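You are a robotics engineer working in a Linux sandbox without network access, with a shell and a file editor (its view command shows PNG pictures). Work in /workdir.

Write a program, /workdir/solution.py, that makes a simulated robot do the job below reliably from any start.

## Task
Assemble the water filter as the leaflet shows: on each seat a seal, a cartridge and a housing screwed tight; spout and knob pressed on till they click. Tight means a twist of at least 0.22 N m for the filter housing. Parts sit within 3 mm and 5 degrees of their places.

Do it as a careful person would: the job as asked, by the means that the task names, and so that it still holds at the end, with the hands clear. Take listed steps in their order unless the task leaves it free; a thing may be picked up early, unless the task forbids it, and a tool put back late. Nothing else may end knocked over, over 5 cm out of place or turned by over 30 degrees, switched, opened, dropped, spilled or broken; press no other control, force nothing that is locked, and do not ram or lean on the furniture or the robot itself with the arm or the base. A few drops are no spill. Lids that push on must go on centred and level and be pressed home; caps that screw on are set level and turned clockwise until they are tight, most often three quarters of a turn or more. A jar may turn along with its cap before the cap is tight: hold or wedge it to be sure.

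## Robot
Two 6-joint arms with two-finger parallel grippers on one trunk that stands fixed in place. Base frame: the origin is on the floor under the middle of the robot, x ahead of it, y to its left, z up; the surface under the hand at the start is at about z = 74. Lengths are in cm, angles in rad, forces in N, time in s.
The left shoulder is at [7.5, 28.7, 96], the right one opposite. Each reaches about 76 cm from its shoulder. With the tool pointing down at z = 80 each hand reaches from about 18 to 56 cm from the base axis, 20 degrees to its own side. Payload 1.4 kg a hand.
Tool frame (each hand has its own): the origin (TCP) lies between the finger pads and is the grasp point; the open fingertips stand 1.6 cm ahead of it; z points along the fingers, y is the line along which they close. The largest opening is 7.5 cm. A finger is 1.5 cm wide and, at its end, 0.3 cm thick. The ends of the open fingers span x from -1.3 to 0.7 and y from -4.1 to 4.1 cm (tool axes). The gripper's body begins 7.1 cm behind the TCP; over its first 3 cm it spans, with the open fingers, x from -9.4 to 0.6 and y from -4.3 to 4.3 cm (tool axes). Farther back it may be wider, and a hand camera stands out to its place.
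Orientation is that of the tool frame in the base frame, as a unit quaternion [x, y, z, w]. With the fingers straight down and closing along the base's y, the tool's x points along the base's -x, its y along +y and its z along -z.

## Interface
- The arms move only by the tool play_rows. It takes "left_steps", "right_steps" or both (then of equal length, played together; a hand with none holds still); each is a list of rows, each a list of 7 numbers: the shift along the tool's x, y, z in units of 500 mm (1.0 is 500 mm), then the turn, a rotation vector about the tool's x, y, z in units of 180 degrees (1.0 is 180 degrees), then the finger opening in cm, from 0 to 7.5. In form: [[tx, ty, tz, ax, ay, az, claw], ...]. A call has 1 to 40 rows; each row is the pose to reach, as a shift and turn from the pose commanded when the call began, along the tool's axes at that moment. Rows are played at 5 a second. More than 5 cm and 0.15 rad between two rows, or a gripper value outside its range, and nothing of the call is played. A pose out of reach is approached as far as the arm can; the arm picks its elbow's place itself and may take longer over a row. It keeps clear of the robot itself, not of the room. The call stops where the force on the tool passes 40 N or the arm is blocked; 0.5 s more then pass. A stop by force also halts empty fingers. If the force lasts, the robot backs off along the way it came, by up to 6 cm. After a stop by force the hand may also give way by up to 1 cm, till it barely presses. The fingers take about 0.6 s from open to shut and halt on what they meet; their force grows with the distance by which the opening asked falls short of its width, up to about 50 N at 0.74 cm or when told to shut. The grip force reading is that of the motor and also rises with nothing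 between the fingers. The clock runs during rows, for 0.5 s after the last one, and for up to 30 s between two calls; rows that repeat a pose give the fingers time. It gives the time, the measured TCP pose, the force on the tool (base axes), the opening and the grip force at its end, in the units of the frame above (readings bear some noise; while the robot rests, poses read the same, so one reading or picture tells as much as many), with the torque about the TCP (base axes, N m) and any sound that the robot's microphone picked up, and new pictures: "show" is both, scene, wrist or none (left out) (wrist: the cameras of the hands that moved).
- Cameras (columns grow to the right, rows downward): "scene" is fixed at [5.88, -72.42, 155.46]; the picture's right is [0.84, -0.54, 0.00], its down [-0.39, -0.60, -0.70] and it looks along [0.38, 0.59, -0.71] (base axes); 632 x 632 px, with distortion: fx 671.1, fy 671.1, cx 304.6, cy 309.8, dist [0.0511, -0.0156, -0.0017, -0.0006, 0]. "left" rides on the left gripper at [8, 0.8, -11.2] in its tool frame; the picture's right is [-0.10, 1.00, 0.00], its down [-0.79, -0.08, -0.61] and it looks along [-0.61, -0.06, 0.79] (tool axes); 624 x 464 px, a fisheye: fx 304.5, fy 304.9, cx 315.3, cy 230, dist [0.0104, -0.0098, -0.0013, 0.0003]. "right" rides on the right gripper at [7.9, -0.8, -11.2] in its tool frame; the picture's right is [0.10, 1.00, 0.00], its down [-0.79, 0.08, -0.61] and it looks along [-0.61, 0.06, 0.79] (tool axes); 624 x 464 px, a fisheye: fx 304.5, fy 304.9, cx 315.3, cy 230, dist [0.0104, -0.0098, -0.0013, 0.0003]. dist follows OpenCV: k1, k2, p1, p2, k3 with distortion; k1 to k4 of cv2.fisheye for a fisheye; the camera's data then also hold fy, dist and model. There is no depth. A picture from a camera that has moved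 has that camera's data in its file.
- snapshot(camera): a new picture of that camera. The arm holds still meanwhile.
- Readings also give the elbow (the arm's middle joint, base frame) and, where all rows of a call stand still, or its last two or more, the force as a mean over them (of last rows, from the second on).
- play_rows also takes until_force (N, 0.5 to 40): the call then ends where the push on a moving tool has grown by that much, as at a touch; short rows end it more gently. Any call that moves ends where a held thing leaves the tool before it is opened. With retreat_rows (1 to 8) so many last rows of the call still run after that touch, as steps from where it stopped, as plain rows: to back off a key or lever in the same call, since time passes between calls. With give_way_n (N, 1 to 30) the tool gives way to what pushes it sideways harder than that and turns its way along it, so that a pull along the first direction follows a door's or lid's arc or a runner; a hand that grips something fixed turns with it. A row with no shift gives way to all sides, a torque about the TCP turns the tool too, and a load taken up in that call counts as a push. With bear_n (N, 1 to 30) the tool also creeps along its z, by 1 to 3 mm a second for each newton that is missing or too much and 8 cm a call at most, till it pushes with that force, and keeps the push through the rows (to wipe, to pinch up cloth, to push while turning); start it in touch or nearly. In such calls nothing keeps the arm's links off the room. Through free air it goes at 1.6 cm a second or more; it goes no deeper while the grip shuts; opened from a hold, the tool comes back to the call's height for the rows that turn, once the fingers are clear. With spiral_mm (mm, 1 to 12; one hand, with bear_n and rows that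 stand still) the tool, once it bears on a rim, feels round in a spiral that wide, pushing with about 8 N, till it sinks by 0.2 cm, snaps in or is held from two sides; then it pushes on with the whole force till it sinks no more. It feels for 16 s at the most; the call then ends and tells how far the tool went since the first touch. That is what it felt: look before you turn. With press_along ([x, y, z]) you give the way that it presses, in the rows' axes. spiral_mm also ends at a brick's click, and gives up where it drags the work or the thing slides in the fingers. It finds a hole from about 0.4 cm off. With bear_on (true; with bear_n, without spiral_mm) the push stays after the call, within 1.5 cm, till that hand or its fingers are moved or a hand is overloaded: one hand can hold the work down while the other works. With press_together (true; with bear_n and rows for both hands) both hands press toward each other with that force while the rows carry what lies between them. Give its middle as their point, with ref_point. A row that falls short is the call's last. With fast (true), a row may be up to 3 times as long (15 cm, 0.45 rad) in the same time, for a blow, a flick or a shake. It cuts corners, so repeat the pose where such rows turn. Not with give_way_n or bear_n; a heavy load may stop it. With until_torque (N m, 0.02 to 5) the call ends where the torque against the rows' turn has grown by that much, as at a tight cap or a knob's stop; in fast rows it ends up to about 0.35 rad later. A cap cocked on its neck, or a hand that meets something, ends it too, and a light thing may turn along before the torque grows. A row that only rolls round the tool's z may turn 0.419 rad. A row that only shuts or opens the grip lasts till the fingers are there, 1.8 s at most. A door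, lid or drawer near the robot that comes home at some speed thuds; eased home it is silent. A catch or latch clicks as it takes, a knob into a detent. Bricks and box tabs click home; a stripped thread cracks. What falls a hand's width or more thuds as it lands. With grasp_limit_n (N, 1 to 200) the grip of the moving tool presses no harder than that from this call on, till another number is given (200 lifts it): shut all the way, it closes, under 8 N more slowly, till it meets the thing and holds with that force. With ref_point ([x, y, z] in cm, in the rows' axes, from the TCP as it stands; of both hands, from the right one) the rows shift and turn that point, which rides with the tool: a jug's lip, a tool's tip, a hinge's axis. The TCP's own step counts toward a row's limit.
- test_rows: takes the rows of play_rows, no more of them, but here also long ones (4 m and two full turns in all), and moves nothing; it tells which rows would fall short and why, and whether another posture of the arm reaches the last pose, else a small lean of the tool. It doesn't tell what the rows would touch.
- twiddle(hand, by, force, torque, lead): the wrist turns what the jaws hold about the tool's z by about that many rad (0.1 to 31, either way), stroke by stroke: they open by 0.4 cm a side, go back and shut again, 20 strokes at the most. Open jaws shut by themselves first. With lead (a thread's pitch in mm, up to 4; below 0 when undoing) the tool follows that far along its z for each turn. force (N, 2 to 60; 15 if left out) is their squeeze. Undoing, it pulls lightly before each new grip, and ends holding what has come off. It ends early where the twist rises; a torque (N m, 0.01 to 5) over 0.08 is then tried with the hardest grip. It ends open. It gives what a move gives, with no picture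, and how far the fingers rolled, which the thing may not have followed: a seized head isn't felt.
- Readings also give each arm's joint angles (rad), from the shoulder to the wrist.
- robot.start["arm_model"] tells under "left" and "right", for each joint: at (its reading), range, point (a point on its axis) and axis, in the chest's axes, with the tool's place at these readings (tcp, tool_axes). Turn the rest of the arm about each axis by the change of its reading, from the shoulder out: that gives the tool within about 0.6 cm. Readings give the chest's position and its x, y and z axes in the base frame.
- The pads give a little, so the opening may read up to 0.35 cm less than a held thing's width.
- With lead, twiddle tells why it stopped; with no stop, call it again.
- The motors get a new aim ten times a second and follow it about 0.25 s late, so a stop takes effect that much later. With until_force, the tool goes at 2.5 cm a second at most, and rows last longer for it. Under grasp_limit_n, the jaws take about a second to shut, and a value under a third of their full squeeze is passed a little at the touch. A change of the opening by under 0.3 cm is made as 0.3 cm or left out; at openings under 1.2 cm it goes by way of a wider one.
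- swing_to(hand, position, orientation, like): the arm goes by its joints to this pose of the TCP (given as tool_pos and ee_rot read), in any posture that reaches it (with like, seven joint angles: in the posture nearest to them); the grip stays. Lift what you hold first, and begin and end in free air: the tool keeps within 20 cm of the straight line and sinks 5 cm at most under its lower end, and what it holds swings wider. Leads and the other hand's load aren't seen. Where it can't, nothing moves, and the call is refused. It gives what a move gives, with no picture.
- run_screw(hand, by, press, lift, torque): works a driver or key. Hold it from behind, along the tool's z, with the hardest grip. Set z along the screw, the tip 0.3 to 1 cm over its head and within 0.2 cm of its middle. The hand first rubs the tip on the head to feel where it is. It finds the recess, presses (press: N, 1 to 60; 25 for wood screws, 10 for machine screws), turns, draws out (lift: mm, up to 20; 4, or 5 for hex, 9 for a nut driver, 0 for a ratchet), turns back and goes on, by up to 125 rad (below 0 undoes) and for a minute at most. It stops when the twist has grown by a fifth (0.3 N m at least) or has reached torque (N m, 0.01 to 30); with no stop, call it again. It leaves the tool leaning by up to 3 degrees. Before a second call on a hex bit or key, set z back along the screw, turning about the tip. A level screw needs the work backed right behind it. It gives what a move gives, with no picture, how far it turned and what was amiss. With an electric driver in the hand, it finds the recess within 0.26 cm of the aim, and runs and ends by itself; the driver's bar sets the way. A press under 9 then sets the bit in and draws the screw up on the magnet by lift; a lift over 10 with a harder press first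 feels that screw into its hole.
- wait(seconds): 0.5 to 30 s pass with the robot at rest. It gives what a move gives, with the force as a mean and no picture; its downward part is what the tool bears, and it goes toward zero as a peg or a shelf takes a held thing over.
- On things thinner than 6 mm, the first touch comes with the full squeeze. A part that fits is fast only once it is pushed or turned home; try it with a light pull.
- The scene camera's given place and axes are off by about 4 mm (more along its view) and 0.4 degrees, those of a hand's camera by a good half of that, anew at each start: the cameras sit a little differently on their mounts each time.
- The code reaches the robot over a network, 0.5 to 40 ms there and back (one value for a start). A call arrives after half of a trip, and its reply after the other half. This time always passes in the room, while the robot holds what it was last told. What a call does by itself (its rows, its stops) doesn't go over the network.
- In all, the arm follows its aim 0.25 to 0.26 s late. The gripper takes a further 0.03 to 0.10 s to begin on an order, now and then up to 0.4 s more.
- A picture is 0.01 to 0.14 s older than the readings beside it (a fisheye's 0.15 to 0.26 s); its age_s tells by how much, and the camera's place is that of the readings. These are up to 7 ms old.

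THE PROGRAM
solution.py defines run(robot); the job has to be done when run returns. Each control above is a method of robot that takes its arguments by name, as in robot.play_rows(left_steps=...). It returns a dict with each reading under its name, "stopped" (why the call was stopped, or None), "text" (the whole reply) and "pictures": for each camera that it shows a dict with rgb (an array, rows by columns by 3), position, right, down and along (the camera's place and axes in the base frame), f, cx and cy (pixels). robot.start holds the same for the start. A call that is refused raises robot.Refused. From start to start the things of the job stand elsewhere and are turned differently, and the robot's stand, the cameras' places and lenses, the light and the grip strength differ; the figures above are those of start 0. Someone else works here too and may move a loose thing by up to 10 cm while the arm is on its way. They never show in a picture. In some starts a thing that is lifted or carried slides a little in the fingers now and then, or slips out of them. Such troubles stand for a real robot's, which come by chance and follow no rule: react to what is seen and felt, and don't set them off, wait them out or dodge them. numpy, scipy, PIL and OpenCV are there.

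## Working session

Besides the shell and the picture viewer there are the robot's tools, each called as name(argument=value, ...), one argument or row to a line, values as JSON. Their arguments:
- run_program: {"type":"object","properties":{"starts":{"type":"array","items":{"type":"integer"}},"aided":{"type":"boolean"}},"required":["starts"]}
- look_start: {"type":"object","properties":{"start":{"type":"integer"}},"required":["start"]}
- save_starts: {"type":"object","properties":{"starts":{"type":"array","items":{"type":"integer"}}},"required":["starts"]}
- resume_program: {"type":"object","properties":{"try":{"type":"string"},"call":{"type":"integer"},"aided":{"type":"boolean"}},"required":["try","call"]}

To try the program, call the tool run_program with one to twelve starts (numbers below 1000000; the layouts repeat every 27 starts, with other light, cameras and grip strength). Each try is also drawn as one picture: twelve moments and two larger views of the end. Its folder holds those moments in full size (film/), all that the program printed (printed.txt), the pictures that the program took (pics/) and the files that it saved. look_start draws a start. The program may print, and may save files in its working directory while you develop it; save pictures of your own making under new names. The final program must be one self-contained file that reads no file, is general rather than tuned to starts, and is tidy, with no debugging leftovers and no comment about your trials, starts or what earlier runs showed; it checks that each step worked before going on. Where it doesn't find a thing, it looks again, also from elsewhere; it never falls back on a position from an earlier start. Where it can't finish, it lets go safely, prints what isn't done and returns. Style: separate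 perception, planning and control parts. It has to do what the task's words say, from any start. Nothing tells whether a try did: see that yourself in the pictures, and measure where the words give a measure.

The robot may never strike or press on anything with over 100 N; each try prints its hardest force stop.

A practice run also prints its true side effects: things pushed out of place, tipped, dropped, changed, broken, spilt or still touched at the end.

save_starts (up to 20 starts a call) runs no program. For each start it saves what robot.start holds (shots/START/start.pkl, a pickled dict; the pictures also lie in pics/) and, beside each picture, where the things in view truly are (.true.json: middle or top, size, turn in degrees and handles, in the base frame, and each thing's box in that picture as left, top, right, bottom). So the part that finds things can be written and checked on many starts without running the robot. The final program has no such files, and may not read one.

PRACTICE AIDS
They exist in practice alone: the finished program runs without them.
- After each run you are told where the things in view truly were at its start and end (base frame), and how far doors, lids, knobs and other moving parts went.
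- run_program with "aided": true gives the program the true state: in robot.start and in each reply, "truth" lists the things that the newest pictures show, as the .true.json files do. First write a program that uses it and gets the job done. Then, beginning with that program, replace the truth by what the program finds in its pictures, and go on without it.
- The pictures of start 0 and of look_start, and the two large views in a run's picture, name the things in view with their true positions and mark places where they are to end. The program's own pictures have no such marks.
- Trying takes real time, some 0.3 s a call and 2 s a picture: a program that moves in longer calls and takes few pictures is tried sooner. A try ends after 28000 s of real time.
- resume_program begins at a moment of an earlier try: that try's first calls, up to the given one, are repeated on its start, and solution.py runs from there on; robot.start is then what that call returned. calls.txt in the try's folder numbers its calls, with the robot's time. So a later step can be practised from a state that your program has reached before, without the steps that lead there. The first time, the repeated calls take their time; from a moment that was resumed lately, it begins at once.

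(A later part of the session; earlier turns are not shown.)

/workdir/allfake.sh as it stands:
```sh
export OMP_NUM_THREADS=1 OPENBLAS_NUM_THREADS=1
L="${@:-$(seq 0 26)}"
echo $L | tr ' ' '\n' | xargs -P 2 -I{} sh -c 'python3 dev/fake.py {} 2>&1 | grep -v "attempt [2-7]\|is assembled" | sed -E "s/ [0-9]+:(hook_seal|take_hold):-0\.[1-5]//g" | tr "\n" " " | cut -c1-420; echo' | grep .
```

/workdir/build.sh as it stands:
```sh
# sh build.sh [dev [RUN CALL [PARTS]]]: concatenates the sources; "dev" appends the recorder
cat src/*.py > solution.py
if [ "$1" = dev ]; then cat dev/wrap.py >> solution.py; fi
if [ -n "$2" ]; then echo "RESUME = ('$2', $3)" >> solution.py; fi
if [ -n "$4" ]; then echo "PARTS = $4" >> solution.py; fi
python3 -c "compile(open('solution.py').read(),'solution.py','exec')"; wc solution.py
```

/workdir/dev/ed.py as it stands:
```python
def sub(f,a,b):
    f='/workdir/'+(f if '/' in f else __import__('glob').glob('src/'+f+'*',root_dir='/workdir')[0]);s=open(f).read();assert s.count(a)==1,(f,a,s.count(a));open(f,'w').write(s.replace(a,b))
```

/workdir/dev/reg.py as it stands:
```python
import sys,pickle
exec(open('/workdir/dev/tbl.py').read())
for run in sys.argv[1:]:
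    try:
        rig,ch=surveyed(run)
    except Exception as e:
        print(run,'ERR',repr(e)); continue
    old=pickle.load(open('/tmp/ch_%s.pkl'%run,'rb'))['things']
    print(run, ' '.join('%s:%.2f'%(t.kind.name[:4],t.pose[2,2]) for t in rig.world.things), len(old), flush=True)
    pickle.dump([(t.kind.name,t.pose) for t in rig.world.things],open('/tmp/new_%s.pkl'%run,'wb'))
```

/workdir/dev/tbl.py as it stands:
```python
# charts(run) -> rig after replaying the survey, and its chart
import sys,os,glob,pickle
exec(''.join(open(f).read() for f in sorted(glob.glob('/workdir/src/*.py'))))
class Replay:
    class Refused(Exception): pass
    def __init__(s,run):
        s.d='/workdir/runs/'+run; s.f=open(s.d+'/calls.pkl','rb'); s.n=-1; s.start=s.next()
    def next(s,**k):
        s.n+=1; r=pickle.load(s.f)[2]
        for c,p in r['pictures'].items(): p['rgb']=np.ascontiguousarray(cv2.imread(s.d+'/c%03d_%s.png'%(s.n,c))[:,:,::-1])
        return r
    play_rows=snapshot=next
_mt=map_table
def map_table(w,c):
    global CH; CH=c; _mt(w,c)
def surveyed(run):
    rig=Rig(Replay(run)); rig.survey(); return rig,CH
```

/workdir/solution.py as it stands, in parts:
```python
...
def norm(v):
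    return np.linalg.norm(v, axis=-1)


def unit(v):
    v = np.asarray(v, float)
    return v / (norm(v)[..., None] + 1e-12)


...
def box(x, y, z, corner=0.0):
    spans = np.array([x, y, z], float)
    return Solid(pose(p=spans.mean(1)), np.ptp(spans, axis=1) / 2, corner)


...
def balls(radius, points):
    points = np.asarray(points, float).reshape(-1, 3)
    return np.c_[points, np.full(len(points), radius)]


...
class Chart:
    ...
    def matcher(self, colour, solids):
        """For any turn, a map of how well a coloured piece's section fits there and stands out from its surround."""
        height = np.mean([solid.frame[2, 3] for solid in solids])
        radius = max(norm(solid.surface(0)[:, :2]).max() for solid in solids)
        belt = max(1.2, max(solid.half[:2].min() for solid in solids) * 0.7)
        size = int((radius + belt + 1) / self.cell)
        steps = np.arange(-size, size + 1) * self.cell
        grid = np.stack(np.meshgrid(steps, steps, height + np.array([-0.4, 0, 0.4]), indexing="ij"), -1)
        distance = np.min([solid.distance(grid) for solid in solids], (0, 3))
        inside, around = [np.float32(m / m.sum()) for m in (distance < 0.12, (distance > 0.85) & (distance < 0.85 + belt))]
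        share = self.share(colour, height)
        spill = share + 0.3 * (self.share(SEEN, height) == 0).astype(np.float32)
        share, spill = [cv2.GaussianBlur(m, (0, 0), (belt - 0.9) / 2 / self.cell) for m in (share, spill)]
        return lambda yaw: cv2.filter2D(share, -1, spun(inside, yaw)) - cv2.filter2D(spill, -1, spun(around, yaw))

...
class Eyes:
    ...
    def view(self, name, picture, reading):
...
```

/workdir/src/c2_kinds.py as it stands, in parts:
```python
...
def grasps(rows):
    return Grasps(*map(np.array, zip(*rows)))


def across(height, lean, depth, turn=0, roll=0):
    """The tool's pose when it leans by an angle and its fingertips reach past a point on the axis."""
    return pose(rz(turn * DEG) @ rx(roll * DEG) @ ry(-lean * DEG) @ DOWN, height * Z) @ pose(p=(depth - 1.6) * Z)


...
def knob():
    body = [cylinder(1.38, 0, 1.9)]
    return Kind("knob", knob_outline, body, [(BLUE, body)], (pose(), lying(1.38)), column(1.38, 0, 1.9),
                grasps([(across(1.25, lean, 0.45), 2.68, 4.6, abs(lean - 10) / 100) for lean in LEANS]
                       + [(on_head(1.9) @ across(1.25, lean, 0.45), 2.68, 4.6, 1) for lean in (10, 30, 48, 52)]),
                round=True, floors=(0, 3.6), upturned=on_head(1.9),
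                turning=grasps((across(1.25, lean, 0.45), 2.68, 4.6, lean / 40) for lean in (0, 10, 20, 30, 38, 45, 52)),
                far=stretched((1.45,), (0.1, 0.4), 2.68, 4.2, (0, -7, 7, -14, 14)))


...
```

```bash
cd /workdir && cat src/i_skills.py
```

```text
# ======================================================================================
# Control: handling the parts
# ======================================================================================

SEATED = 0.55                       # a part that stands no higher than this over its rest is on its site
CIRCLE = np.vstack([0 * X, spokes(18), spokes(18)[:4], 0 * X])
RUBS = (0.25, 0.45, 0.65, 0.9, 1.1)     # radii of the circles that feel for a peg
TIGHT = 0.5                         # N m: over twice what is asked, and half of what drags the base along


def take_hold(arm, tool, width, squeeze):
    """Goes in from before a part and grips it, or comes out again; gives the shift of the part along the pads."""
    arm.open_width = arm.opening
    try:
        arm.reach(backed(tool, STANDOFF - 1), tool)
        short = (inv(arm.tool) @ tool)[:3, 3]
        arm.shut(width, squeeze)
    except Mishap:
        let_go(arm)
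        raise
    return pose(p=short * [1, 0, 1])


def let_go(arm):
    arm.release()
    arm.withdraw(backed(arm.command))


def pick_up(rig, leg, view):
    """Takes a part that a view has just shown, after a last look from close by."""
    arm, thing, world = rig.arms[leg.side], leg.thing, rig.world
    grasp = inv(thing.pose) @ shifted(leg.take, -0.25 * (thing.kind is SPOUT) * Z)      # well under its thin tube
    locate = follow_spout if thing.kind is SPOUT else follow
    seen = locate(world, view, thing)
    thing.pose = thing.pose if seen is None else seen
    thing.tried += (thing.pose @ grasp,)
    view = rig.travel(arm, backed(thing.pose @ grasp))
    near = locate(world, view, thing)
    if near is None and (seen is None or share_in_view(view, thing, world.blockers(thing)) > 0.4):
        thing.state = LOST
        raise Mishap(f"the {thing.kind.name} is not where it was")
    if near is not None:
        before, thing.pose = thing.centre, near
        if norm(thing.centre - before) > 1.5:
            raise Mishap(f"the {thing.kind.name} has moved")
    grip = take_hold(arm, thing.pose @ grasp, leg.width, thing.kind.squeeze) @ inv(grasp)
    arm.load, arm.grip, thing.state = thing, grip, HELD
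    arm.settle(arm.line(shifted(arm.command, leg.lift * Z), step=1.2), show="wrist")
    rig.look(arm)


def set_down(rig, arm, leg):
    """Leaves the held part on the table."""
    thing, place = arm.load, leg.leave @ arm.grip
    rig.travel(arm, shifted(leg.leave, LIFT * Z))
    tool = place @ inv(arm.grip)
    arm.play(arm.shaken(arm.line(shifted(tool, 1.5 * Z), shifted(tool, -0.35 * Z), step=0.7)))
    thing.pose, thing.state = place, LOOSE
    let_go(arm)


def base_nearby(rig, arm, base):
    """The filter base as the hand sees it from close by; an earlier sighting where too little of it shows."""
    view = rig.look(arm)
    seen = sight_base(rig.world, view, base)
    if seen is None and share_in_view(view, rig.world.base, rig.world.blockers(rig.world.base)) < 0.4:
        return base
    if seen is None or gap(seen, base)[0] > 1.2:
        raise Mishap("the filter base has moved")
    return seen


def steer(rig, arm, base, goal):
    """Brings the held part by sight to a goal that is given for a pose of the base; gives that pose."""
    for _ in range(3):
        arm.reach(goal(base), show="wrist")
        base = base_nearby(rig, arm, base)
        if norm((arm.tool @ arm.grip - goal(base) @ arm.grip)[:3, 3]) < 0.22:
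            break
    return base


def hook_seal(rig, arm, leg, base):
    """Hooks the held seal's far side over its neck and draws it in, so that it can drop."""
    def goal(pull, height, base):
        return hooking(leg.leave, arm.grip, leg.stop.site.pose(base, NECK_TOP), pull, height)

    rig.travel(arm, goal(-0.4, 2.4, base))
    base = steer(rig, arm, base_nearby(rig, arm, base), partial(goal, -0.4, 0.35))
    arm.play(arm.shaken(arm.line(goal(-0.35, -0.05, base), step=0.2)))
    arm.play(arm.shaken(arm.line(goal(0.35, -0.05, base), step=0.2)))


def hover(leg, grip, height, base):
    """The tool's pose that holds a part upright over its site."""
    return aligned(leg.leave, grip, leg.stop.site.pose(base, height))


def held_offset(arm, site, base):
    """Where the held part is: its way off the site's axis, and its height over the site's rest."""
    offset = (arm.tool @ arm.grip - site.pose(base, site.rest))[:3, 3]
    height = offset @ base[:3, 2]
    return offset - height * base[:3, 2], height


def lower(arm, site, base):
    """Lowers the held part in short steps as far as it follows; tells whether it is down on its peg."""
    start, (off_axis, top) = arm.tool, held_offset(arm, site, base)
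    height, before = top, np.inf
    while before - height > 0.25:
        arm.play(arm.shaken(arm.line(shifted(start, (max(height - 0.6, -0.4) - top) * base[:3, 2]), step=0.3)))
        before, (off_axis, height) = height, held_offset(arm, site, base)
    return height < min((site.entry - site.rest) / 2, 0.75) and norm(off_axis) < 1


def rub(arm, site, base, radius):
    """Circles the held part round its site's axis, bearing lightly on what lies under it."""
    off_axis = held_offset(arm, site, base)[0]
    ring = radius * spokes(int(radius * 52) + 4) @ rz(heading(off_axis)).T
    way = np.vstack([np.linspace(off_axis, ring[0], 2, endpoint=False), ring, ring[:len(ring) // 5]])
    tools = shifted(arm.tool, way - off_axis)
    path = arm.model.pushing(arm.model.solve(tools)[0], -1.6 * base[:3, 2], (tools @ arm.grip)[:, :3, 3])
    arm.play(arm.trembling(path, 1.0) + [path[-1]])


def slip_over_peg(rig, arm, leg, base):
    """Lowers the held part over its peg; where it meets the peg's top, feels round in widening circles."""
    site = leg.stop.site
    inward = unit((arm.model.true.origin - leg.leave[:3, 3]) * [1, 1, 0])       # a soft arm skids outward
    for _ in range(2):
        base = steer(rig, arm, base, lambda base: shifted(hover(leg, arm.grip, site.entry + 0.45, base), 0.2 * inward))
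        if lower(arm, site, base):
            return
        for radius in RUBS:
            rub(arm, site, base, radius)
            if lower(arm, site, base):
                return
        rise = site.entry + 1.0 - site.rest - held_offset(arm, site, base)[1]
        arm.withdraw(shifted(arm.tool, rise * base[:3, 2]))
    raise BadGrip(f"the {site.kind.name} does not go on")


def set_on_neck(rig, arm, leg, base):
    """Lowers the held housing over its cartridge, and circles it on the neck so that it drops into the thread."""
    site = leg.stop.site
    arm.reach(*[hover(leg, arm.grip, site.entry + height, base) for height in (0.5, -1.5)])
    base = steer(rig, arm, base, lambda base: hover(leg, arm.grip, site.rest + 1.1, base))
    seat = hover(leg, arm.grip, site.rest - 0.3, base)
    arm.play(arm.shaken(arm.line(seat, step=0.4)))
    for radius in (0.55, 0.85):
        pressed = shifted(seat, (held_offset(arm, site, base)[1] - 0.3) * base[:3, 2])
        arm.slide(*shifted(pressed, radius * CIRCLE))
        arm.play(arm.shaken(arm.line(shifted(seat, held_offset(arm, site, base)[0]), step=0.4)))
        if held_offset(arm, site, base)[1] < SEATED:
            return
    raise BadGrip("the housing does not go on")


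def put_on(rig, arm, leg, base):
    """Leaves the held part on its site."""
    site, thing = leg.stop.site, arm.load
    try:
        if site.kind is SEAL:
            hook_seal(rig, arm, leg, base)
        else:
            rig.travel(arm, hover(leg, arm.grip, site.entry + 1.5, base))
            (set_on_neck if site.kind is HOUSING else slip_over_peg)(rig, arm, leg, base_nearby(rig, arm, base))
    except Mishap:
        rise = site.entry + 2 - (inv(base) @ arm.tool @ arm.grip)[2, 3]
        if rise > 0 and arm.holds:
            arm.withdraw(shifted(arm.tool, rise * Z))
        raise
    site.receive(rig.world.base.pose, thing, heading((inv(base) @ thing.pose)[:3, 0]))
    let_go(arm)


def seek_missing(rig, site):
    """Looks elsewhere for a part that does not show on its site; gives the mishap."""
    world, thing = rig.world, site.thing
    thing.state, known = LOST, list(world.things)
    rig.search(thing.kind)
    found = [other for other in world.all(LOOSE, kind=thing.kind) if other not in known]
    if any(norm((other.centre - thing.centre)[:2]) > 2 for other in found):
        site.thing = None
        return Mishap(f"the {thing.kind.name} has left its site")
    world.things = [other for other in world.things if other is not thing and other not in found] + [thing]
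    thing.state = FITTED
    return Mishap(f"the {thing.kind.name} is not to be seen on its site")


def inspect(rig, arm, site, ceiling=np.inf, like=None, opening=None):
    """The pose of a site's part in the frame of the filter base, and that of the base as the hand sees it.

    If the part seems to stand higher than a ceiling, it is seen from more sides, and the middle height counts.
    """
    seen = []
    for view in rig.views(arm, site.thing.centre, site.thing, like, opening, distance=10):
        base = sight_base(rig.world, view)
        if base is not None and (seated := fit_seated(rig.world, view, site, base)) is not None:
            seen.append((seated, base))
            if len(seen) == 1 and seated[2, 3] <= ceiling:
                break
    if not seen:
        raise seek_missing(rig, site)
    return sorted(seen, key=lambda each: each[0][2, 3])[(len(seen) - 1) // 2]


def take_back(rig, site, seated):
    """Counts a site's part as loose again."""
    thing, site.thing = site.thing, None
    thing.pose, thing.state = rig.world.base.pose @ seated, LOOSE
    raise Mishap(f"the {thing.kind.name} sits badly")


def confirm_seated(rig, arm, site, like=None, opening=None):
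    """Makes sure that a round part is down on its site; gives the base's pose as the hand sees it."""
    ceiling = site.rest + SEATED + 0.15 * (site.kind is HOUSING)
    seated, base = inspect(rig, arm, site, ceiling, like, opening)
    if seated[2, 3] > ceiling:
        take_back(rig, site, seated)
    site.thing.pose = site.pose(rig.world.base.pose, seated[2, 3])
    return base


def confirm_spout(rig, arm, site, like, opening):
    """Makes sure that the spout stands on its stub and notes how it is turned; gives the base's pose."""
    world, thing = rig.world, site.thing
    views = rig.views(arm, apply(thing.pose, BEND), thing, like, WIDEST, distance=9)
    sightings = [(view, base) for view in views if (base := sight_base(world, view)) is not None]
    if not sightings:
        raise Mishap("the filter base is not in sight")
    turn = hook_heading(sightings, site, heading((inv(world.base.pose) @ thing.pose)[:3, 0]))
    if turn is None:
        raise seek_missing(rig, site)
    thing.pose = site.pose(world.base.pose, site.rest) @ pose(rz(turn))
    arm.play([arm.aim] * 2, opening)
    return sightings[0][1]


def settle_seal(rig, arm, site):
    """Sees to it that a seal lies flat round its neck. If not, it is pushed in and drawn down by turns."""
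    push = None
    for _ in range(8):
        seated, base = inspect(rig, arm, site)
        offset, tilt = (seated[:3, 3] - site.spot) * [1, 1, 0], seated[:3, 2] * [1, 1, 0]
        if seated[2, 3] < site.rest + 0.25 and norm(offset) < 0.35 and norm(tilt) < 5 * DEG:
            return
        push = norm(offset) > 0.3 if push is None else not push
        low_side = unit(base[:3, :3] @ (tilt if norm(tilt) > 6 * DEG else offset) * [1, 1, 0])
        side, stations = (low_side, PUSH_IN) if push else (-low_side, DRAW_DOWN)
        price, tools = plan_touch(arm.model, site.pose(base, DECK)[:3, 3], side, stations, rig.world.solids(site.thing))
        if np.isfinite(price):
            rig.travel(arm, tools[0], opening=0)
            arm.reach(tools[1])
            arm.slide(tools[2], step=0.2)
            arm.press(-4 * side - base[:3, 2] if push else -7 * base[:3, 2], apply(arm.tool, 1.6 * Z))
            arm.slide(*tools[3:-1], step=0.2)
            arm.withdraw(tools[-1])
    take_back(rig, site, seated)


def best_stroke(rig, thing, angle):
    strokes = [plan_stroke(model, thing, angle, rig.world.solids(thing)) for model in rig.models.values()]
    if not any(strokes):
        raise Mishap(f"neither hand can get at the {thing.kind.name}")
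    return min(filter(None, strokes), key=lambda stroke: stroke.price)


def begin_stroke(rig, stroke, base, squeeze):
    """Grips a part on its site at the start of a stroke; gives the stroke's poses and the base's."""
    arm, tools = rig.arms[stroke.side], inv(rig.world.base.pose) @ stroke.tools
    rig.travel(arm, backed(base @ tools[0]))
    base = base_nearby(rig, arm, base)
    take_hold(arm, base @ tools[0], stroke.width, squeeze)
    return base @ tools, base


def turn_once(arm, path):
    """Turns the gripped housing through a stroke or till it is tight; gives the rest of the stroke."""
    stop = arm.play(path[1:] + path[-1:], may_stop=True, until_torque=0.3)
    if stop and "torque" not in stop:
        raise Mishap(f"the {arm.side} arm stopped: {stop}")
    rest = path[1 + np.argmin(norm(path - arm.joints)):] if stop else []
    while rest and arm.twist < TIGHT:
        arm.play(paced(arm.model, [arm.aim, rest.pop(0)]))
    return rest


def screw_tight(rig, arm, site):
    """Turns a housing clockwise, stroke by stroke, till it is down on its seal and tight."""
    thing = site.thing
    stroke = best_stroke(rig, thing, -2 * np.pi)
    arm, squeeze = rig.arms[stroke.side], 30
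    base = confirm_seated(rig, arm, site, stroke.tools[0], stroke.opening)
    tools, _ = begin_stroke(rig, stroke, base, squeeze)
    try:
        sunk = site.rest - (inv(rig.world.base.pose) @ thing.pose)[2, 3]
        if sunk > 0.3:      # it may have dropped past the start of its thread
            arm.slide(shifted(tools[0], (sunk + 0.6) * Z), shifted(tools[0], (sunk - 0.2) * Z), step=0.15)
            arm.release()
            arm.settle(arm.line(tools[0]))
            arm.shut(stroke.width, squeeze)
        path = list(arm.model.solve(tools)[0])
        for _ in range(int(9 * np.pi / stroke.angle) + 2):
            done = len(path) - len(turn_once(arm, path))
            if arm.twist >= TIGHT:
                break
            squeeze = min(squeeze + 4 * (arm.twist > 0.3), 42)
            arm.release()
            arm.settle(path[:done - 1][::-1])
            arm.shut(stroke.width, squeeze)
        else:
            raise Mishap("the housing does not get tight")
    finally:
        let_go(arm)
    thing.pose, ceiling = site.pose(rig.world.base.pose, HOUSING_HOME), HOUSING_HOME + 0.35
    if inspect(rig, arm, site, ceiling)[0][2, 3] > ceiling:
        raise Mishap("the housing binds before it is home")


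def press_home(rig, arm, site):
    """Presses the knob or the spout on till it clicks; the spout is swung to its place before that."""
    thing, confirm = site.thing, confirm_spout if site.kind is SPOUT else confirm_seated
    for _ in range(8):
        stroke = best_stroke(rig, thing, swivel(rig.world, thing))
        arm = rig.arms[stroke.side]
        base = confirm(rig, arm, site, stroke.tools[0], stroke.opening)
        angle = swivel(rig.world, thing)
        stroke = plan_stroke(arm.model, thing, angle, rig.world.solids(thing))
        if stroke is None:
            continue
        tools, base = begin_stroke(rig, stroke, base, 200)
        clicks = arm.clicks
        try:
            if angle:
                arm.play(arm.shaken(list(arm.model.solve(tools[1:])[0])))
                thing.pose = stroke.tools[-1] @ inv(stroke.tools[0]) @ thing.pose
            if abs(angle) < 12 * DEG and abs(swivel(rig.world, thing)) < 2 * DEG:
                for force in PRESS_FORCES:
                    arm.press(-force * base[:3, 2], site.pose(base, site.rest + 1)[:3, 3])
                    if arm.clicks > clicks:
                        return
                raise Mishap(f"the {thing.kind.name} does not click")
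        finally:
            let_go(arm)
    raise Mishap(f"the {thing.kind.name} does not come round to its place")
```

```bash
cd /workdir && cp -r src src_046pre && python3 - <<'E'
exec(open('/workdir/dev/ed.py').read())
sub('c2_',"""turning=grasps((across(1.25, lean, 0.45), 2.68, 4.6, lean / 40) for lean in (0, 10, 20, 30, 38, 45, 52)),""",
"""turning=grasps((across(1.25, lean, 0.45), 2.68, 4.6, lean / 40)
                               for lean in (0, 10, 20, 30, 38, 45, 52)),""") if False else None
E
grep -n "turning=grasps((across(1.25" src/*; grep -n "hand = \[box((-10" src/*; grep -n "side, pixel = unit" -B8 -A6 src/*; grep -n "^LINKS" src/*
```

```text
src/c2_kinds.py:166:                turning=grasps((across(1.25, lean, 0.45), 2.68, 4.6, lean / 40) for lean in (0, 10, 20, 30, 38, 45, 52)),
src/c2_kinds.py:330:    hand = [box((-10, 1.5), (-6.5, 6.5), (-17, -5)), box((-5, 1), (-5.5, 5.5), (-5, 2)), box((0, 11), (-2, 2), (-14, -9))]
src/d3_follow.py-128-    return inv(base) @ fit.pose if fit.support > 0.42 else None
src/d3_follow.py-129-
src/d3_follow.py-130-
src/d3_follow.py-131-def tube_scores(view, poses):
src/d3_follow.py-132-    """For many poses of the spout: how far the colour changes at its tube's edges, and not just outside them."""
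src/d3_follow.py-133-    soft, (spine, way), scores = cv2.GaussianBlur(view.rgb, (0, 0), 0.7), SPOUT_SPINE, []
src/d3_follow.py-134-    for batch in np.array_split(inv(view.camera) @ poses, 1 + len(poses) // 2000):
src/d3_follow.py-135-        points = apply(batch, spine)
src/d3_follow.py:136:        side, pixel = unit(np.cross(way @ np.swapaxes(batch[:, :3, :3], 1, 2), points)), norm(points)[..., None] / view.f
src/d3_follow.py-137-        pixels = view.pixels(np.array([[points + s * side * (0.4 + k * pixel) for s in (1, -1)] for k in (-1.3, 1.3, 3.9)]))
src/d3_follow.py-138-        steps = np.minimum(norm(np.diff(view.sample(soft, pixels).astype(np.float32), axis=0)) / 28, 1)
src/d3_follow.py-139-        scores.append(((steps[0] - 0.8 * steps[1]) * (view.sample(view.free, pixels).min(0) > 250)).mean((0, 2)))
src/d3_follow.py-140-    return np.concatenate(scores)
src/d3_follow.py-141-
src/d3_follow.py-142-
src/e_plan.py:23:LINKS = ((2, balls(4.0, np.linspace([6, 0, 6], [20, 0, 6], 3))), (3, balls(4.5, 0 * X)), (4, balls(3.8, [0 * X, 5 * X])))
```

```bash
cd /workdir && python3 - <<'E'
exec(open('/workdir/dev/ed.py').read())
sub('c2_',"""turning=grasps((across(1.25, lean, 0.45), 2.68, 4.6, lean / 40) for lean in (0, 10, 20, 30, 38, 45, 52)),""",
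"""turning=grasps((across(1.25, lean, 0.45), 2.68, 4.6, lean / 40)
                               for lean in (0, 10, 20, 30, 38, 45, 52)),""")
sub('c2_',"""box((-5, 1), (-5.5, 5.5), (-5, 2)), box((0, 11), (-2, 2), (-14, -9))]""","""box((-5, 1), (-5.5, 5.5), (-5, 2)),
            box((0, 11), (-2, 2), (-14, -9))]""")
sub('d2_',"""        inside, around = [np.float32(m / m.sum()) for m in (distance < 0.12, (distance > 0.85) & (distance < 0.85 + belt))]
""","""        masks = distance < 0.12, (distance > 0.85) & (distance < 0.85 + belt)
        inside, around = [np.float32(mask / mask.sum()) for mask in masks]
""")
sub('d3_',"""        side, pixel = unit(np.cross(way @ np.swapaxes(batch[:, :3, :3], 1, 2), points)), norm(points)[..., None] / view.f
        pixels = view.pixels(np.array([[points + s * side * (0.4 + k * pixel) for s in (1, -1)] for k in (-1.3, 1.3, 3.9)]))
""","""        side = unit(np.cross(way @ np.swapaxes(batch[:, :3, :3], 1, 2), points))
        pixel = norm(points)[..., None] / view.f
        pixels = view.pixels(np.array([[points + s * side * (0.4 + k * pixel) for s in (1, -1)]
                                       for k in (-1.3, 1.3, 3.9)]))
""")
sub('e_',"""3))), (3, balls(4.5, 0 * X)), (4, balls(3.8, [0 * X, 5 * X])))""","""3))), (3, balls(4.5, 0 * X)),
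         (4, balls(3.8, [0 * X, 5 * X])))""")
E
sh build.sh; awk 'length>120' solution.py; export OMP_NUM_THREADS=1; python3 dev/reg.py 043_start144 & sh allfake.sh 5; wait; cp -r src src_046; tail -3 solution.py
```

```text
  2747  16720 129959 solution.py
043_start144 filt:1.00 hous:0.00 hous:-0.00 hous:0.00 whit:1.00 blac:1.00 oran:1.00 knob:1.00 seal:1.00 seal:1.00 seal:1.00 spou:-0.09 seal:1.00 spou:1.00 14
layout 5 t1167 calls 402 pics 128 cpu 25 348:set_down:-0.1 
        print(f"stopped: {mishap}")
    missing = [site.name for site in sites if site not in done]
    print("Not done: " + ", ".join(missing) if missing else "The water filter is assembled.")
```

run_program(
  starts=[145,146,147,148,149,150,151,152,153,154,155,156],
  aided=false,
)

```text
start 145: the program ran to its end; ended at 1261 s after 398 calls; force stops 0; side effects: none; picture: runs/046_start145/film.png
truly, at the start (base frame, cm): water filter base middle [53.0, 3.8, 77.3], turned -82.0 degrees; sealing ring middle [38.2, 13.9, 75.8], turned -85.0 degrees; white sediment cartridge middle [66.6, 11.0, 77.8], turned -32.0 degrees; sealing ring middle [38.9, 5.4, 75.8], turned -85.0 degrees; black carbon cartridge middle [66.0, 28.3, 77.8], turned 111.0 degrees; sealing ring middle [39.6, -3.0, 75.8], turned -85.0 degrees; orange mineral cartridge middle [34.9, 23.7, 77.8], turned -1.0 degrees; filter housing middle [49.7, -24.4, 76.8], turned 89.0 degrees; filter housing middle [35.6, -30.9, 76.8], turned -3.0 degrees; filter housing middle [57.8, -30.3, 76.8], turned -88.0 degrees; swivel spout middle [72.9, -21.2, 75.2], turned -22.0 degrees; tap knob middle [50.6, 33.7, 74.9], turned -164.0 degrees; seal rest middle [38.9, 5.4, 74.8], turned -85.0 degrees; spout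 holder middle [67.2, -20.2, 75.5], turned -91.0 degrees
truly, at the end (base frame, cm): water filter base middle [52.8, 3.7, 77.3], turned -83.0 degrees; sealing ring middle [51.5, 14.1, 77.8], turned -78.0 degrees; white sediment cartridge middle [51.5, 14.1, 82.9], turned -104.0 degrees; sealing ring middle [52.7, 5.4, 77.8], turned -35.0 degrees; black carbon cartridge middle [52.6, 5.4, 82.9], turned 47.0 degrees; sealing ring middle [53.7, -3.3, 77.8], turned -169.0 degrees; orange mineral cartridge middle [53.8, -3.3, 82.9], turned -83.0 degrees; filter housing middle [51.5, 14.1, 83.1], turned -168.0 degrees; filter housing middle [53.7, -3.3, 83.1], turned -177.0 degrees; filter housing middle [52.6, 5.4, 83.1], turned 146.0 degrees; swivel spout middle [57.2, -12.8, 86.2], turned -82.0 degrees; tap knob middle [51.7, -11.0, 79.2], turned 177.0 degrees
spout, attempt 1: the right arm stopped: stopped in row 8 (right hand): the held thing left the tool; the commanded pose is now the measured one
The water filter is assembled.

start 146: the program ran to its end; ended at 1453 s after 451 calls; force stops 0; side effects: none; picture: runs/046_start146/film.png
truly, at the start (base frame, cm): water filter base middle [55.4, 3.1, 77.3], turned -78.0 degrees; sealing ring middle [36.2, 14.0, 75.8], turned -81.0 degrees; white sediment cartridge middle [45.8, 37.9, 77.8], turned -168.0 degrees; sealing ring middle [37.6, 5.6, 75.8], turned -81.0 degrees; black carbon cartridge middle [66.0, 26.9, 77.8], turned -159.0 degrees; sealing ring middle [38.9, -2.8, 75.8], turned -81.0 degrees; orange mineral cartridge middle [55.0, 34.6, 77.8], turned -34.0 degrees; filter housing middle [38.8, -15.8, 76.8], turned -152.0 degrees; filter housing middle [38.8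, -28.1, 76.8], turned 30.0 degrees; filter housing middle [42.0, -46.0, 76.8], turned 123.0 degrees; swivel spout middle [66.5, -31.6, 75.2], turned -66.0 degrees; tap knob middle [45.6, 31.1, 74.9], turned -48.0 degrees; seal rest middle [37.6, 5.6, 74.8], turned -81.0 degrees; spout holder middle [58.9, -26.5, 75.5], turned -108.0 degrees
truly, at the end (base frame, cm): water filter base middle [55.1, 3.0, 77.3], turned -80.0 degrees; sealing ring middle [54.9, 4.7, 77.8], turned -33.0 degrees; white sediment cartridge middle [53.4, 13.3, 82.9], turned 142.0 degrees; sealing ring middle [56.3, -4.0, 77.8], turned -114.0 degrees; black carbon cartridge middle [54.9, 4.6, 82.9], turned 119.0 degrees; sealing ring middle [53.4, 13.3, 77.8], turned -3.0 degrees; orange mineral cartridge middle [56.4, -4.0, 82.9], turned -106.0 degrees; filter housing middle [54.8, 4.7, 83.1], turned 95.0 degrees; filter housing middle [53.3, 13.3, 83.1], turned -166.0 degrees; filter housing middle [56.3, -4.0, 83.1], turned -175.0 degrees; swivel spout middle [60.2, -13.4, 86.3], turned -80.0 degrees; tap knob middle [54.6, -11.8, 79.2], turned 15.0 degrees; spout holder middle [58.9, -26.5, 75.5], turned -108.0 degrees
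spout, attempt 1: the filter base has moved
spout, attempt 2: the filter base has moved
spout, attempt 3: the filter base has moved
spout, attempt 4: the filter base has moved
spout, attempt 5: the filter base has moved
spout, attempt 6: the filter base has moved
spout, attempt 7: the filter base has moved
Not done: spout

start 147: the program ran to its end; ended at 1272 s after 372 calls; force stops 0; side effects: none; picture: runs/046_start147/film.png
truly, at the start (base frame, cm): water filter base middle [42.8, 8.0, 77.3], turned -90.0 degrees; sealing ring middle [29.5, 25.1, 75.8], turned -91.0 degrees; white sediment cartridge middle [53.0, 15.5, 77.8], turned -176.0 degrees; sealing ring middle [29.3, 16.6, 75.8], turned -91.0 degrees; black carbon cartridge middle [31.5, 47.2, 77.8], turned 117.0 degrees; sealing ring middle [29.1, 8.1, 75.8], turned -91.0 degrees; orange mineral cartridge middle [61.9, 19.4, 77.8], turned 66.0 degrees; filter housing middle [41.3, -36.2, 76.8], turned -61.0 degrees; filter housing middle [29.4, -16.6, 76.8], turned -99.0 degrees; filter housing middle [57.0, 3.6, 76.8], turned 46.0 degrees; swivel spout middle [53.3, -19.4, 75.7], turned -47.0 degrees; tap knob middle [60.5, 31.8, 74.9], turned 118.0 degrees; seal rest middle [29.3, 16.6, 74.8], turned -91.0 degrees; spout holder middle [56.7, -11.0, 75.5], turned -89.0 degrees
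truly, at the end (base frame, cm): water filter base middle [42.8, 8.0, 77.3], turned -90.0 degrees; sealing ring middle [42.7, 18.4, 77.8], turned -119.0 degrees; white sediment cartridge middle [42.6, 18.5, 82.9], turned 94.0 degrees; sealing ring middle [42.8, 0.9, 77.8], turned -5.0 degrees; black carbon cartridge middle [42.7, 9.7, 82.9], turned 40.0 degrees; sealing ring middle [42.7, 9.7, 77.8], turned 45.0 degrees; orange mineral cartridge middle [42.8, 0.9, 82.9], turned -18.0 degrees; filter housing middle [42.7, 18.5, 83.1], turned 158.0 degrees; filter housing middle [42.7, 9.7, 83.1], turned -144.0 degrees; filter housing middle [42.8, 0.9, 83.1], turned 107.0 degrees; swivel spout middle [44.9, -9.0, 86.2], turned -92.0 degrees; tap knob middle [39.8, -6.5, 79.2], turned -160.0 degrees; seal rest middle [29.3, 16.6, 74.8], turned -91.0 degrees
housing on seat 2, attempt 1: the right arm stopped: stopped in row 6 (right hand): the held thing left the tool; the commanded pose is now the measured one
housing on seat 3, attempt 1: something is in the way of the left hand
spout, attempt 1: the right arm stopped: stopped in row 4 (right hand): the held thing left the tool; the commanded pose is now the measured one
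The water filter is assembled.

start 148: the program ran to its end; ended at 1164 s after 366 calls; force stops 0; side effects: none; picture: runs/046_start148/film.png
truly, at the start (base frame, cm): water filter base middle [47.7, 2.6, 77.3], turned -94.0 degrees; sealing ring middle [28.3, 8.2, 75.8], turned -87.0 degrees; white sediment cartridge middle [35.4, 32.0, 77.8], turned -50.0 degrees; sealing ring middle [28.7, -0.3, 75.8], turned -87.0 degrees; black carbon cartridge middle [37.0, 17.7, 77.8], turned -162.0 degrees; sealing ring middle [29.2, -8.8, 75.8], turned -87.0 degrees; orange mineral cartridge middle [60.8, -1.0, 77.8], turned 108.0 degrees; filter housing middle [31.6, -21.8, 76.8], turned -82.0 degrees; filter housing middle [44.7, -27.0, 76.8], turned 46.0 degrees; filter housing middle [30.4, -35.6, 76.8], turned -3.0 degrees; swivel spout middle [68.2, -24.7, 75.1], turned -29.0 degrees; tap knob middle [40.1, 25.6, 74.9], turned -14.0 degrees; seal rest middle [28.7, -0.3, 74.8], turned -87.0 degrees; spout holder middle [61.6, -23.3, 75.5], turned -107.0 degrees
truly, at the end (base frame, cm): water filter base middle [47.7, 2.6, 77.3], turned -94.0 degrees; sealing ring middle [47.8, 4.3, 77.8], turned 26.0 degrees; white sediment cartridge middle [48.5, 13.1, 82.9], turned -176.0 degrees; sealing ring middle [48.4, 13.0, 77.8], turned -121.0 degrees; black carbon cartridge middle [47.8, 4.2, 82.9], turned 146.0 degrees; sealing ring middle [47.1, -4.4, 77.8], turned -180.0 degrees; orange mineral cartridge middle [47.2, -4.4, 82.9], turned 53.0 degrees; filter housing middle [48.5, 13.0, 83.1], turned -133.0 degrees; filter housing middle [47.2, -4.5, 83.1], turned 176.0 degrees; filter housing middle [47.8, 4.3, 83.1], turned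 133.0 degrees; swivel spout middle [48.6, -14.5, 86.2], turned -94.0 degrees; tap knob middle [43.6, -11.7, 79.2], turned -32.0 degrees
The water filter is assembled.

start 149: the program ran to its end; ended at 1131 s after 343 calls; force stops 0; side effects: none; picture: runs/046_start149/film.png
truly, at the start (base frame, cm): water filter base middle [41.2, 0.6, 77.3], turned -91.0 degrees; sealing ring middle [28.3, 18.1, 75.8], turned -94.0 degrees; white sediment cartridge middle [56.9, 20.3, 77.8], turned 170.0 degrees; sealing ring middle [27.7, 9.6, 75.8], turned -94.0 degrees; black carbon cartridge middle [45.0, 33.9, 77.8], turned 23.0 degrees; sealing ring middle [27.0, 1.1, 75.8], turned -94.0 degrees; orange mineral cartridge middle [54.5, 10.8, 77.8], turned -7.0 degrees; filter housing middle [37.9, -24.8, 76.8], turned 175.0 degrees; filter housing middle [26.6, -33.4, 76.8], turned -89.0 degrees; filter housing middle [55.6, -10.3, 76.8], turned 22.0 degrees; swivel spout middle [37.1, -40.5, 75.0], turned 178.0 degrees; tap knob middle [37.3, 50.2, 74.9], turned 88.0 degrees; seal rest middle [27.7, 9.6, 74.8], turned -94.0 degrees; spout holder middle [51.5, -29.0, 75.5], turned -90.0 degrees
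truly, at the end (base frame, cm): water filter base middle [41.2, 0.6, 77.3], turned -91.0 degrees; sealing ring middle [41.4, 11.1, 77.8], turned -126.0 degrees; white sediment cartridge middle [41.3, 11.1, 82.9], turned 85.0 degrees; sealing ring middle [41.2, -6.5, 77.8], turned -35.0 degrees; black carbon cartridge middle [41.3, 2.3, 82.9], turned -108.0 degrees; sealing ring middle [41.3, 2.3, 77.8], turned 29.0 degrees; orange mineral cartridge middle [41.1, -6.5, 82.9], turned -84.0 degrees; filter housing middle [41.4, 11.1, 83.1], turned 74.0 degrees; filter housing middle [41.3, 2.3, 83.1], turned 157.0 degrees; filter housing middle [41.1, -6.5, 83.1], turned 161.0 degrees; swivel spout middle [43.2, -16.5, 86.2], turned -91.0 degrees; tap knob middle [38.0, -13.9, 79.2], turned 21.0 degrees; spout holder middle [51.5, -29.0, 75.5], turned -90.0 degrees; seal rest middle [27.7, 9.6, 74.8], turned -94.0 degrees
orange cartridge, attempt 1: the orange cartridge is not where it was
The water filter is assembled.

start 150: the program ran to its end; ended at 1314 s after 392 calls; force stops 0; side effects: none; picture: runs/046_start150/film.png
truly, at the start (base frame, cm): water filter base middle [42.3, 7.3, 77.3], turned -93.0 degrees; sealing ring middle [28.7, 16.7, 75.8], turned -97.0 degrees; white sediment cartridge middle [55.2, 7.9, 77.8], turned 35.0 degrees; sealing ring middle [27.6, 8.3, 75.8], turned -97.0 degrees; black carbon cartridge middle [40.3, 31.5, 77.8], turned 95.0 degrees; sealing ring middle [26.5, -0.2, 75.8], turned -97.0 degrees; orange mineral cartridge middle [52.7, 37.0, 77.8], turned -14.0 degrees; filter housing middle [57.3, -5.6, 76.8], turned -121.0 degrees; filter housing middle [49.5, -28.4, 76.8], turned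 -172.0 degrees; filter housing middle [34.1, -29.4, 76.8], turned -25.0 degrees; swivel spout middle [57.6, -28.1, 75.7], turned 111.0 degrees; tap knob middle [49.5, 49.7, 74.9], turned 61.0 degrees; seal rest middle [27.6, 8.3, 74.8], turned -97.0 degrees
truly, at the end (base frame, cm): water filter base middle [42.4, 7.3, 77.3], turned -93.0 degrees; sealing ring middle [42.0, 0.1, 77.8], turned -16.0 degrees; white sediment cartridge middle [42.9, 17.8, 82.9], turned -30.0 degrees; sealing ring middle [42.9, 17.8, 77.8], turned 31.0 degrees; black carbon cartridge middle [42.4, 9.0, 82.9], turned 66.0 degrees; sealing ring middle [42.5, 9.0, 77.8], turned -117.0 degrees; orange mineral cartridge middle [41.9, 0.2, 82.9], turned -109.0 degrees; filter housing middle [42.9, 17.8, 83.1], turned 70.0 degrees; filter housing middle [42.0, 0.2, 83.1], turned 2.0 degrees; filter housing middle [42.4, 9.0, 83.1], turned 143.0 degrees; swivel spout middle [43.6, -9.8, 86.2], turned -94.0 degrees; tap knob middle [38.6, -7.0, 79.2], turned -153.0 degrees; seal rest middle [27.6, 8.2, 74.8], turned -97.0 degrees
housing on seat 2, attempt 1: the right arm stopped: stopped in row 5 (right hand): the held thing left the tool; the commanded pose is now the measured one
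housing on seat 2, attempt 2: the right arm stopped: stopped in row 7 (right hand): the held thing left the tool; the commanded pose is now the measured one
The water filter is assembled.

start 151: the program ran to its end; ended at 1219 s after 386 calls; force stops 0; side effects: none; picture: runs/046_start151/film.png
truly, at the start (base frame, cm): water filter base middle [46.2, 7.2, 77.3], turned -89.0 degrees; sealing ring middle [30.7, 9.7, 75.8], turned -88.0 degrees; white sediment cartridge middle [35.7, 21.1, 77.8], turned -113.0 degrees; sealing ring middle [30.9, 1.2, 75.8], turned -88.0 degrees; black carbon cartridge middle [33.8, 44.4, 77.8], turned -123.0 degrees; sealing ring middle [31.2, -7.3, 75.8], turned -88.0 degrees; orange mineral cartridge middle [61.4, 20.9, 77.8], turned -153.0 degrees; filter housing middle [40.2, -31.5, 76.8], turned 101.0 degrees; filter housing middle [29.5, -22.6, 76.8], turned 35.0 degrees; filter housing middle [42.9, -17.6, 76.8], turned -24.0 degrees; swivel spout middle [59.8, -24.4, 75.2], turned -132.0 degrees; tap knob middle [36.1, 28.6, 74.9], turned 87.0 degrees; seal rest middle [30.9, 1.2, 74.8], turned -88.0 degrees; spout holder middle [59.6, -17.9, 75.5], turned -105.0 degrees
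truly, at the end (base frame, cm): water filter base middle [46.2, 7.2, 77.3], turned -89.0 degrees; sealing ring middle [46.1, 17.7, 77.8], turned -103.0 degrees; white sediment cartridge middle [46.1, 17.7, 82.9], turned 53.0 degrees; sealing ring middle [46.4, 0.1, 77.8], turned -119.0 degrees; black carbon cartridge middle [46.2, 8.9, 82.9], turned 150.0 degrees; sealing ring middle [46.1, 8.9, 77.8], turned -177.0 degrees; orange mineral cartridge middle [46.4, 0.1, 82.9], turned 116.0 degrees; filter housing middle [46.2, 8.9, 83.1], turned -171.0 degrees; filter housing middle [46.3, 0.1, 83.1], turned 171.0 degrees; filter housing middle [46.0, 17.7, 83.1], turned 157.0 degrees; swivel spout middle [48.7, -9.8, 86.2], turned -88.0 degrees; tap knob middle [43.4, -7.4, 79.2], turned 69.0 degrees
orange cartridge, attempt 1: the orange cartridge is not where it was
The water filter is assembled.

start 152: the program ran to its end; ended at 1194 s after 382 calls; force stops 0; side effects: none; picture: runs/046_start152/film.png
truly, at the start (base frame, cm): water filter base middle [53.2, 7.5, 77.3], turned -99.0 degrees; sealing ring middle [31.3, 3.8, 75.8], turned -65.0 degrees; white sediment cartridge middle [29.3, 30.7, 77.8], turned 38.0 degrees; sealing ring middle [34.9, -3.9, 75.8], turned -65.0 degrees; black carbon cartridge middle [44.5, 49.5, 77.8], turned -155.0 degrees; sealing ring middle [38.4, -11.6, 75.8], turned -65.0 degrees; orange mineral cartridge middle [49.1, 33.8, 77.8], turned -131.0 degrees; filter housing middle [40.7, -33.2, 76.8], turned 60.0 degrees; filter housing middle [27.9, -23.9, 76.8], turned 173.0 degrees; filter housing middle [29.2, -40.3, 76.8], turned -80.0 degrees; swivel spout middle [52.3, -34.8, 75.6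], turned -36.0 degrees; tap knob middle [31.7, 13.6, 74.9], turned -32.0 degrees; seal rest middle [34.9, -3.9, 74.8], turned -65.0 degrees; spout holder middle [52.5, -28.7, 75.5], turned -73.0 degrees
truly, at the end (base frame, cm): water filter base middle [53.2, 7.5, 77.3], turned -100.0 degrees; sealing ring middle [53.5, 9.2, 77.8], turned -81.0 degrees; white sediment cartridge middle [54.9, 17.8, 82.9], turned 32.0 degrees; sealing ring middle [54.9, 17.9, 77.8], turned -91.0 degrees; black carbon cartridge middle [53.5, 9.3, 82.9], turned -140.0 degrees; sealing ring middle [52.1, 0.5, 77.8], turned 0.0 degrees; orange mineral cartridge middle [52.0, 0.5, 82.9], turned -170.0 degrees; filter housing middle [55.0, 17.9, 83.1], turned -78.0 degrees; filter housing middle [52.1, 0.5, 83.1], turned 149.0 degrees; filter housing middle [53.5, 9.2, 83.1], turned 174.0 degrees; swivel spout middle [52.6, -9.6, 86.2], turned -99.0 degrees; tap knob middle [47.9, -6.3, 79.2], turned -63.0 degrees; spout holder middle [52.5, -28.7, 75.5], turned -72.0 degrees
The water filter is assembled.

start 153: the program ran to its end; ended at 1342 s after 450 calls; force stops 0; side effects: none; picture: runs/046_start153/film.png
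truly, at the start (base frame, cm): water filter base middle [64.4, 6.4, 77.3], turned -88.0 degrees; sealing ring middle [39.5, 14.0, 75.8], turned -90.0 degrees; white sediment cartridge middle [62.4, 40.3, 77.8], turned -88.0 degrees; sealing ring middle [39.5, 5.5, 75.8], turned -90.0 degrees; black carbon cartridge middle [51.6, 38.3, 77.8], turned -169.0 degrees; sealing ring middle [39.5, -3.0, 75.8], turned -90.0 degrees; orange mineral cartridge middle [50.5, 46.5, 77.8], turned -66.0 degrees; filter housing middle [35.0, -17.6, 76.8], turned 134.0 degrees; filter housing middle [50.3, -35.7, 76.8], turned -87.0 degrees; filter housing middle [51.2, -13.2, 76.8], turned -69.0 degrees; swivel spout middle [33.1, -27.1, 74.4], turned 32.0 degrees; tap knob middle [41.1, 21.4, 74.9], turned -85.0 degrees; seal rest middle [39.5, 5.5, 74.8], turned -90.0 degrees
truly, at the end (base frame, cm): water filter base middle [64.3, 5.9, 77.3], turned -88.0 degrees; sealing ring middle [64.3, 7.6, 77.8], turned -38.0 degrees; white sediment cartridge middle [64.0, 16.5, 82.9], turned -179.0 degrees; sealing ring middle [63.9, 16.4, 77.8], turned -120.0 degrees; black carbon cartridge middle [64.3, 7.7, 82.9], turned 138.0 degrees; sealing ring middle [64.5, -1.2, 77.8], turned -132.0 degrees; orange mineral cartridge middle [64.6, -1.1, 82.9], turned -157.0 degrees; filter housing middle [64.3, 7.6, 83.1], turned -158.0 degrees; filter housing middle [64.6, -1.2, 83.1], turned 173.0 degrees; filter housing middle [64.0, 16.4, 83.1], turned 171.0 degrees; swivel spout middle [67.2, -11.0, 86.2], turned -86.0 degrees; tap knob middle [61.8, -8.7, 79.2], turned -78.0 degrees
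orange cartridge, attempt 1: the left arm stopped: stopped in row 6 (left hand): the held thing left the tool; the commanded pose is now the measured one
The water filter is assembled.

start 154: the program ran to its end; ended at 1193 s after 355 calls; force stops 0; side effects: none; picture: runs/046_start154/film.png
truly, at the start (base frame, cm): water filter base middle [43.0, 11.0, 77.3], turned -90.0 degrees; sealing ring middle [26.4, 24.2, 75.8], turned -78.0 degrees; white sediment cartridge middle [56.3, 47.8, 77.8], turned 58.0 degrees; sealing ring middle [28.1, 15.9, 75.8], turned -78.0 degrees; black carbon cartridge middle [28.2, 38.0, 77.8], turned 147.0 degrees; sealing ring middle [29.8, 7.6, 75.8], turned -78.0 degrees; orange mineral cartridge middle [46.8, 42.6, 77.8], turned 89.0 degrees; filter housing middle [38.2, -17.9, 76.8], turned -67.0 degrees; filter housing middle [28.9, -19.2, 76.8], turned 93.0 degrees; filter housing middle [60.3, -14.8, 76.8], turned -149.0 degrees; swivel spout middle [54.6, -1.2, 75.0], turned -28.0 degrees; tap knob middle [41.9, 43.5, 74.9], turned -96.0 degrees; seal rest middle [28.1, 15.9, 74.8], turned -78.0 degrees; spout holder middle [51.5, -19.0, 75.5], turned -90.0 degrees
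truly, at the end (base frame, cm): water filter base middle [43.0, 11.0, 77.3], turned -90.0 degrees; sealing ring middle [43.0, 4.0, 77.8], turned 53.0 degrees; white sediment cartridge middle [43.1, 21.5, 82.9], turned -38.0 degrees; sealing ring middle [43.0, 21.6, 77.8], turned 68.0 degrees; black carbon cartridge middle [43.0, 12.7, 82.9], turned 142.0 degrees; sealing ring middle [43.0, 12.7, 77.8], turned -129.0 degrees; orange mineral cartridge middle [43.0, 3.9, 82.9], turned 24.0 degrees; filter housing middle [43.0, 12.7, 83.1], turned 169.0 degrees; filter housing middle [43.0, 21.5, 83.1], turned -129.0 degrees; filter housing middle [43.0, 3.9, 83.1], turned -49.0 degrees; swivel spout middle [45.3, -6.0, 86.2], turned -88.0 degrees; tap knob middle [40.0, -3.5, 79.2], turned 92.0 degrees; seal rest middle [28.2, 15.9, 74.8], turned -79.0 degrees; spout holder middle [51.5, -19.0, 75.5], turned -90.0 degrees
The water filter is assembled.

start 155: the program ran to its end; ended at 1101 s after 341 calls; force stops 0; side effects: none; picture: runs/046_start155/film.png
truly, at the start (base frame, cm): water filter base middle [44.7, -7.7, 77.3], turned -96.0 degrees; sealing ring middle [28.0, 5.2, 75.8], turned -98.0 degrees; white sediment cartridge middle [56.4, 6.7, 77.8], turned -98.0 degrees; sealing ring middle [26.9, -3.2, 75.8], turned -98.0 degrees; black carbon cartridge middle [44.1, 17.2, 77.8], turned -55.0 degrees; sealing ring middle [25.7, -11.7, 75.8], turned -98.0 degrees; orange mineral cartridge middle [32.1, 16.8, 77.8], turned 73.0 degrees; filter housing middle [40.7, -33.3, 76.8], turned -15.0 degrees; filter housing middle [29.9, -37.1, 76.8], turned 86.0 degrees; filter housing middle [28.2, -23.6, 76.8], turned 91.0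 degrees; swivel spout middle [48.1, -43.9, 75.0], turned 32.0 degrees; tap knob middle [25.0, 37.3, 74.9], turned 134.0 degrees; seal rest middle [26.9, -3.2, 74.8], turned -98.0 degrees; spout holder middle [55.1, -38.4, 75.5], turned -103.0 degrees; leaflet middle [71.7, -8.1, 87.3], turned -88.0 degrees
truly, at the end (base frame, cm): water filter base middle [44.7, -7.7, 77.3], turned -96.0 degrees; sealing ring middle [44.8, -6.0, 77.8], turned 172.0 degrees; white sediment cartridge middle [45.8, 2.7, 82.9], turned -120.0 degrees; sealing ring middle [43.8, -14.8, 77.8], turned 117.0 degrees; black carbon cartridge middle [44.8, -6.0, 82.9], turned -81.0 degrees; sealing ring middle [45.8, 2.7, 77.8], turned -136.0 degrees; orange mineral cartridge middle [43.9, -14.7, 82.9], turned -20.0 degrees; filter housing middle [43.9, -14.8, 83.1], turned 163.0 degrees; filter housing middle [45.8, 2.7, 83.1], turned 150.0 degrees; filter housing middle [44.9, -6.0, 83.1], turned 135.0 degrees; swivel spout middle [44.9, -24.8, 86.2], turned -98.0 degrees; tap knob middle [40.1, -21.8, 79.2], turned 36.0 degrees; spout holder middle [55.1, -38.4, 75.5], turned -103.0 degrees
The water filter is assembled.

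start 156: the program ran to its end; ended at 1326 s after 406 calls; force stops 0; side effects: none; picture: runs/046_start156/film.png
truly, at the start (base frame, cm): water filter base middle [47.0, -4.0, 77.3], turned -91.0 degrees; sealing ring middle [31.3, 0.1, 75.8], turned -81.0 degrees; white sediment cartridge middle [65.9, 25.4, 77.8], turned -91.0 degrees; sealing ring middle [32.7, -8.3, 75.8], turned -81.0 degrees; black carbon cartridge middle [42.5, 34.4, 77.8], turned 146.0 degrees; sealing ring middle [34.1, -16.6, 75.8], turned -81.0 degrees; orange mineral cartridge middle [59.8, 13.4, 77.8], turned -134.0 degrees; filter housing middle [61.9, -21.1, 76.8], turned -3.0 degrees; filter housing middle [31.8, -28.5, 76.8], turned 63.0 degrees; filter housing middle [40.7, -30.1, 76.8], turned 152.0 degrees; swivel spout middle [36.2, -41.3, 75.0], turned -3.0 degrees; tap knob middle [49.2, 34.9, 74.9], turned -170.0 degrees; seal rest middle [32.7, -8.3, 74.8], turned -81.0 degrees; spout holder middle [56.5, -34.0, 75.5], turned -90.0 degrees
truly, at the end (base frame, cm): water filter base middle [47.1, -4.0, 77.3], turned -91.0 degrees; sealing ring middle [47.1, -2.4, 77.8], turned -174.0 degrees; white sediment cartridge middle [47.3, 6.5, 82.9], turned 164.0 degrees; sealing ring middle [47.2, 6.5, 77.8], turned -112.0 degrees; black carbon cartridge middle [47.2, -2.3, 82.9], turned 117.0 degrees; sealing ring middle [46.9, -11.2, 77.8], turned 130.0 degrees; orange mineral cartridge middle [46.9, -11.1, 82.9], turned -170.0 degrees; filter housing middle [46.9, -11.1, 83.1], turned 174.0 degrees; filter housing middle [47.3, 6.5, 83.1], turned 155.0 degrees; filter housing middle [47.1, -2.3, 83.1], turned 93.0 degrees; swivel spout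 middle [48.8, -21.0, 86.2], turned -92.0 degrees; tap knob middle [43.7, -18.4, 79.2], turned -116.0 degrees; spout holder middle [56.5, -34.0, 75.5], turned -90.0 degrees; seal rest middle [32.7, -8.3, 74.8], turned -81.0 degrees
housing on seat 2, attempt 1: the housing does not go on
knob, attempt 1: the knob is not where it was
The water filter is assembled.
```

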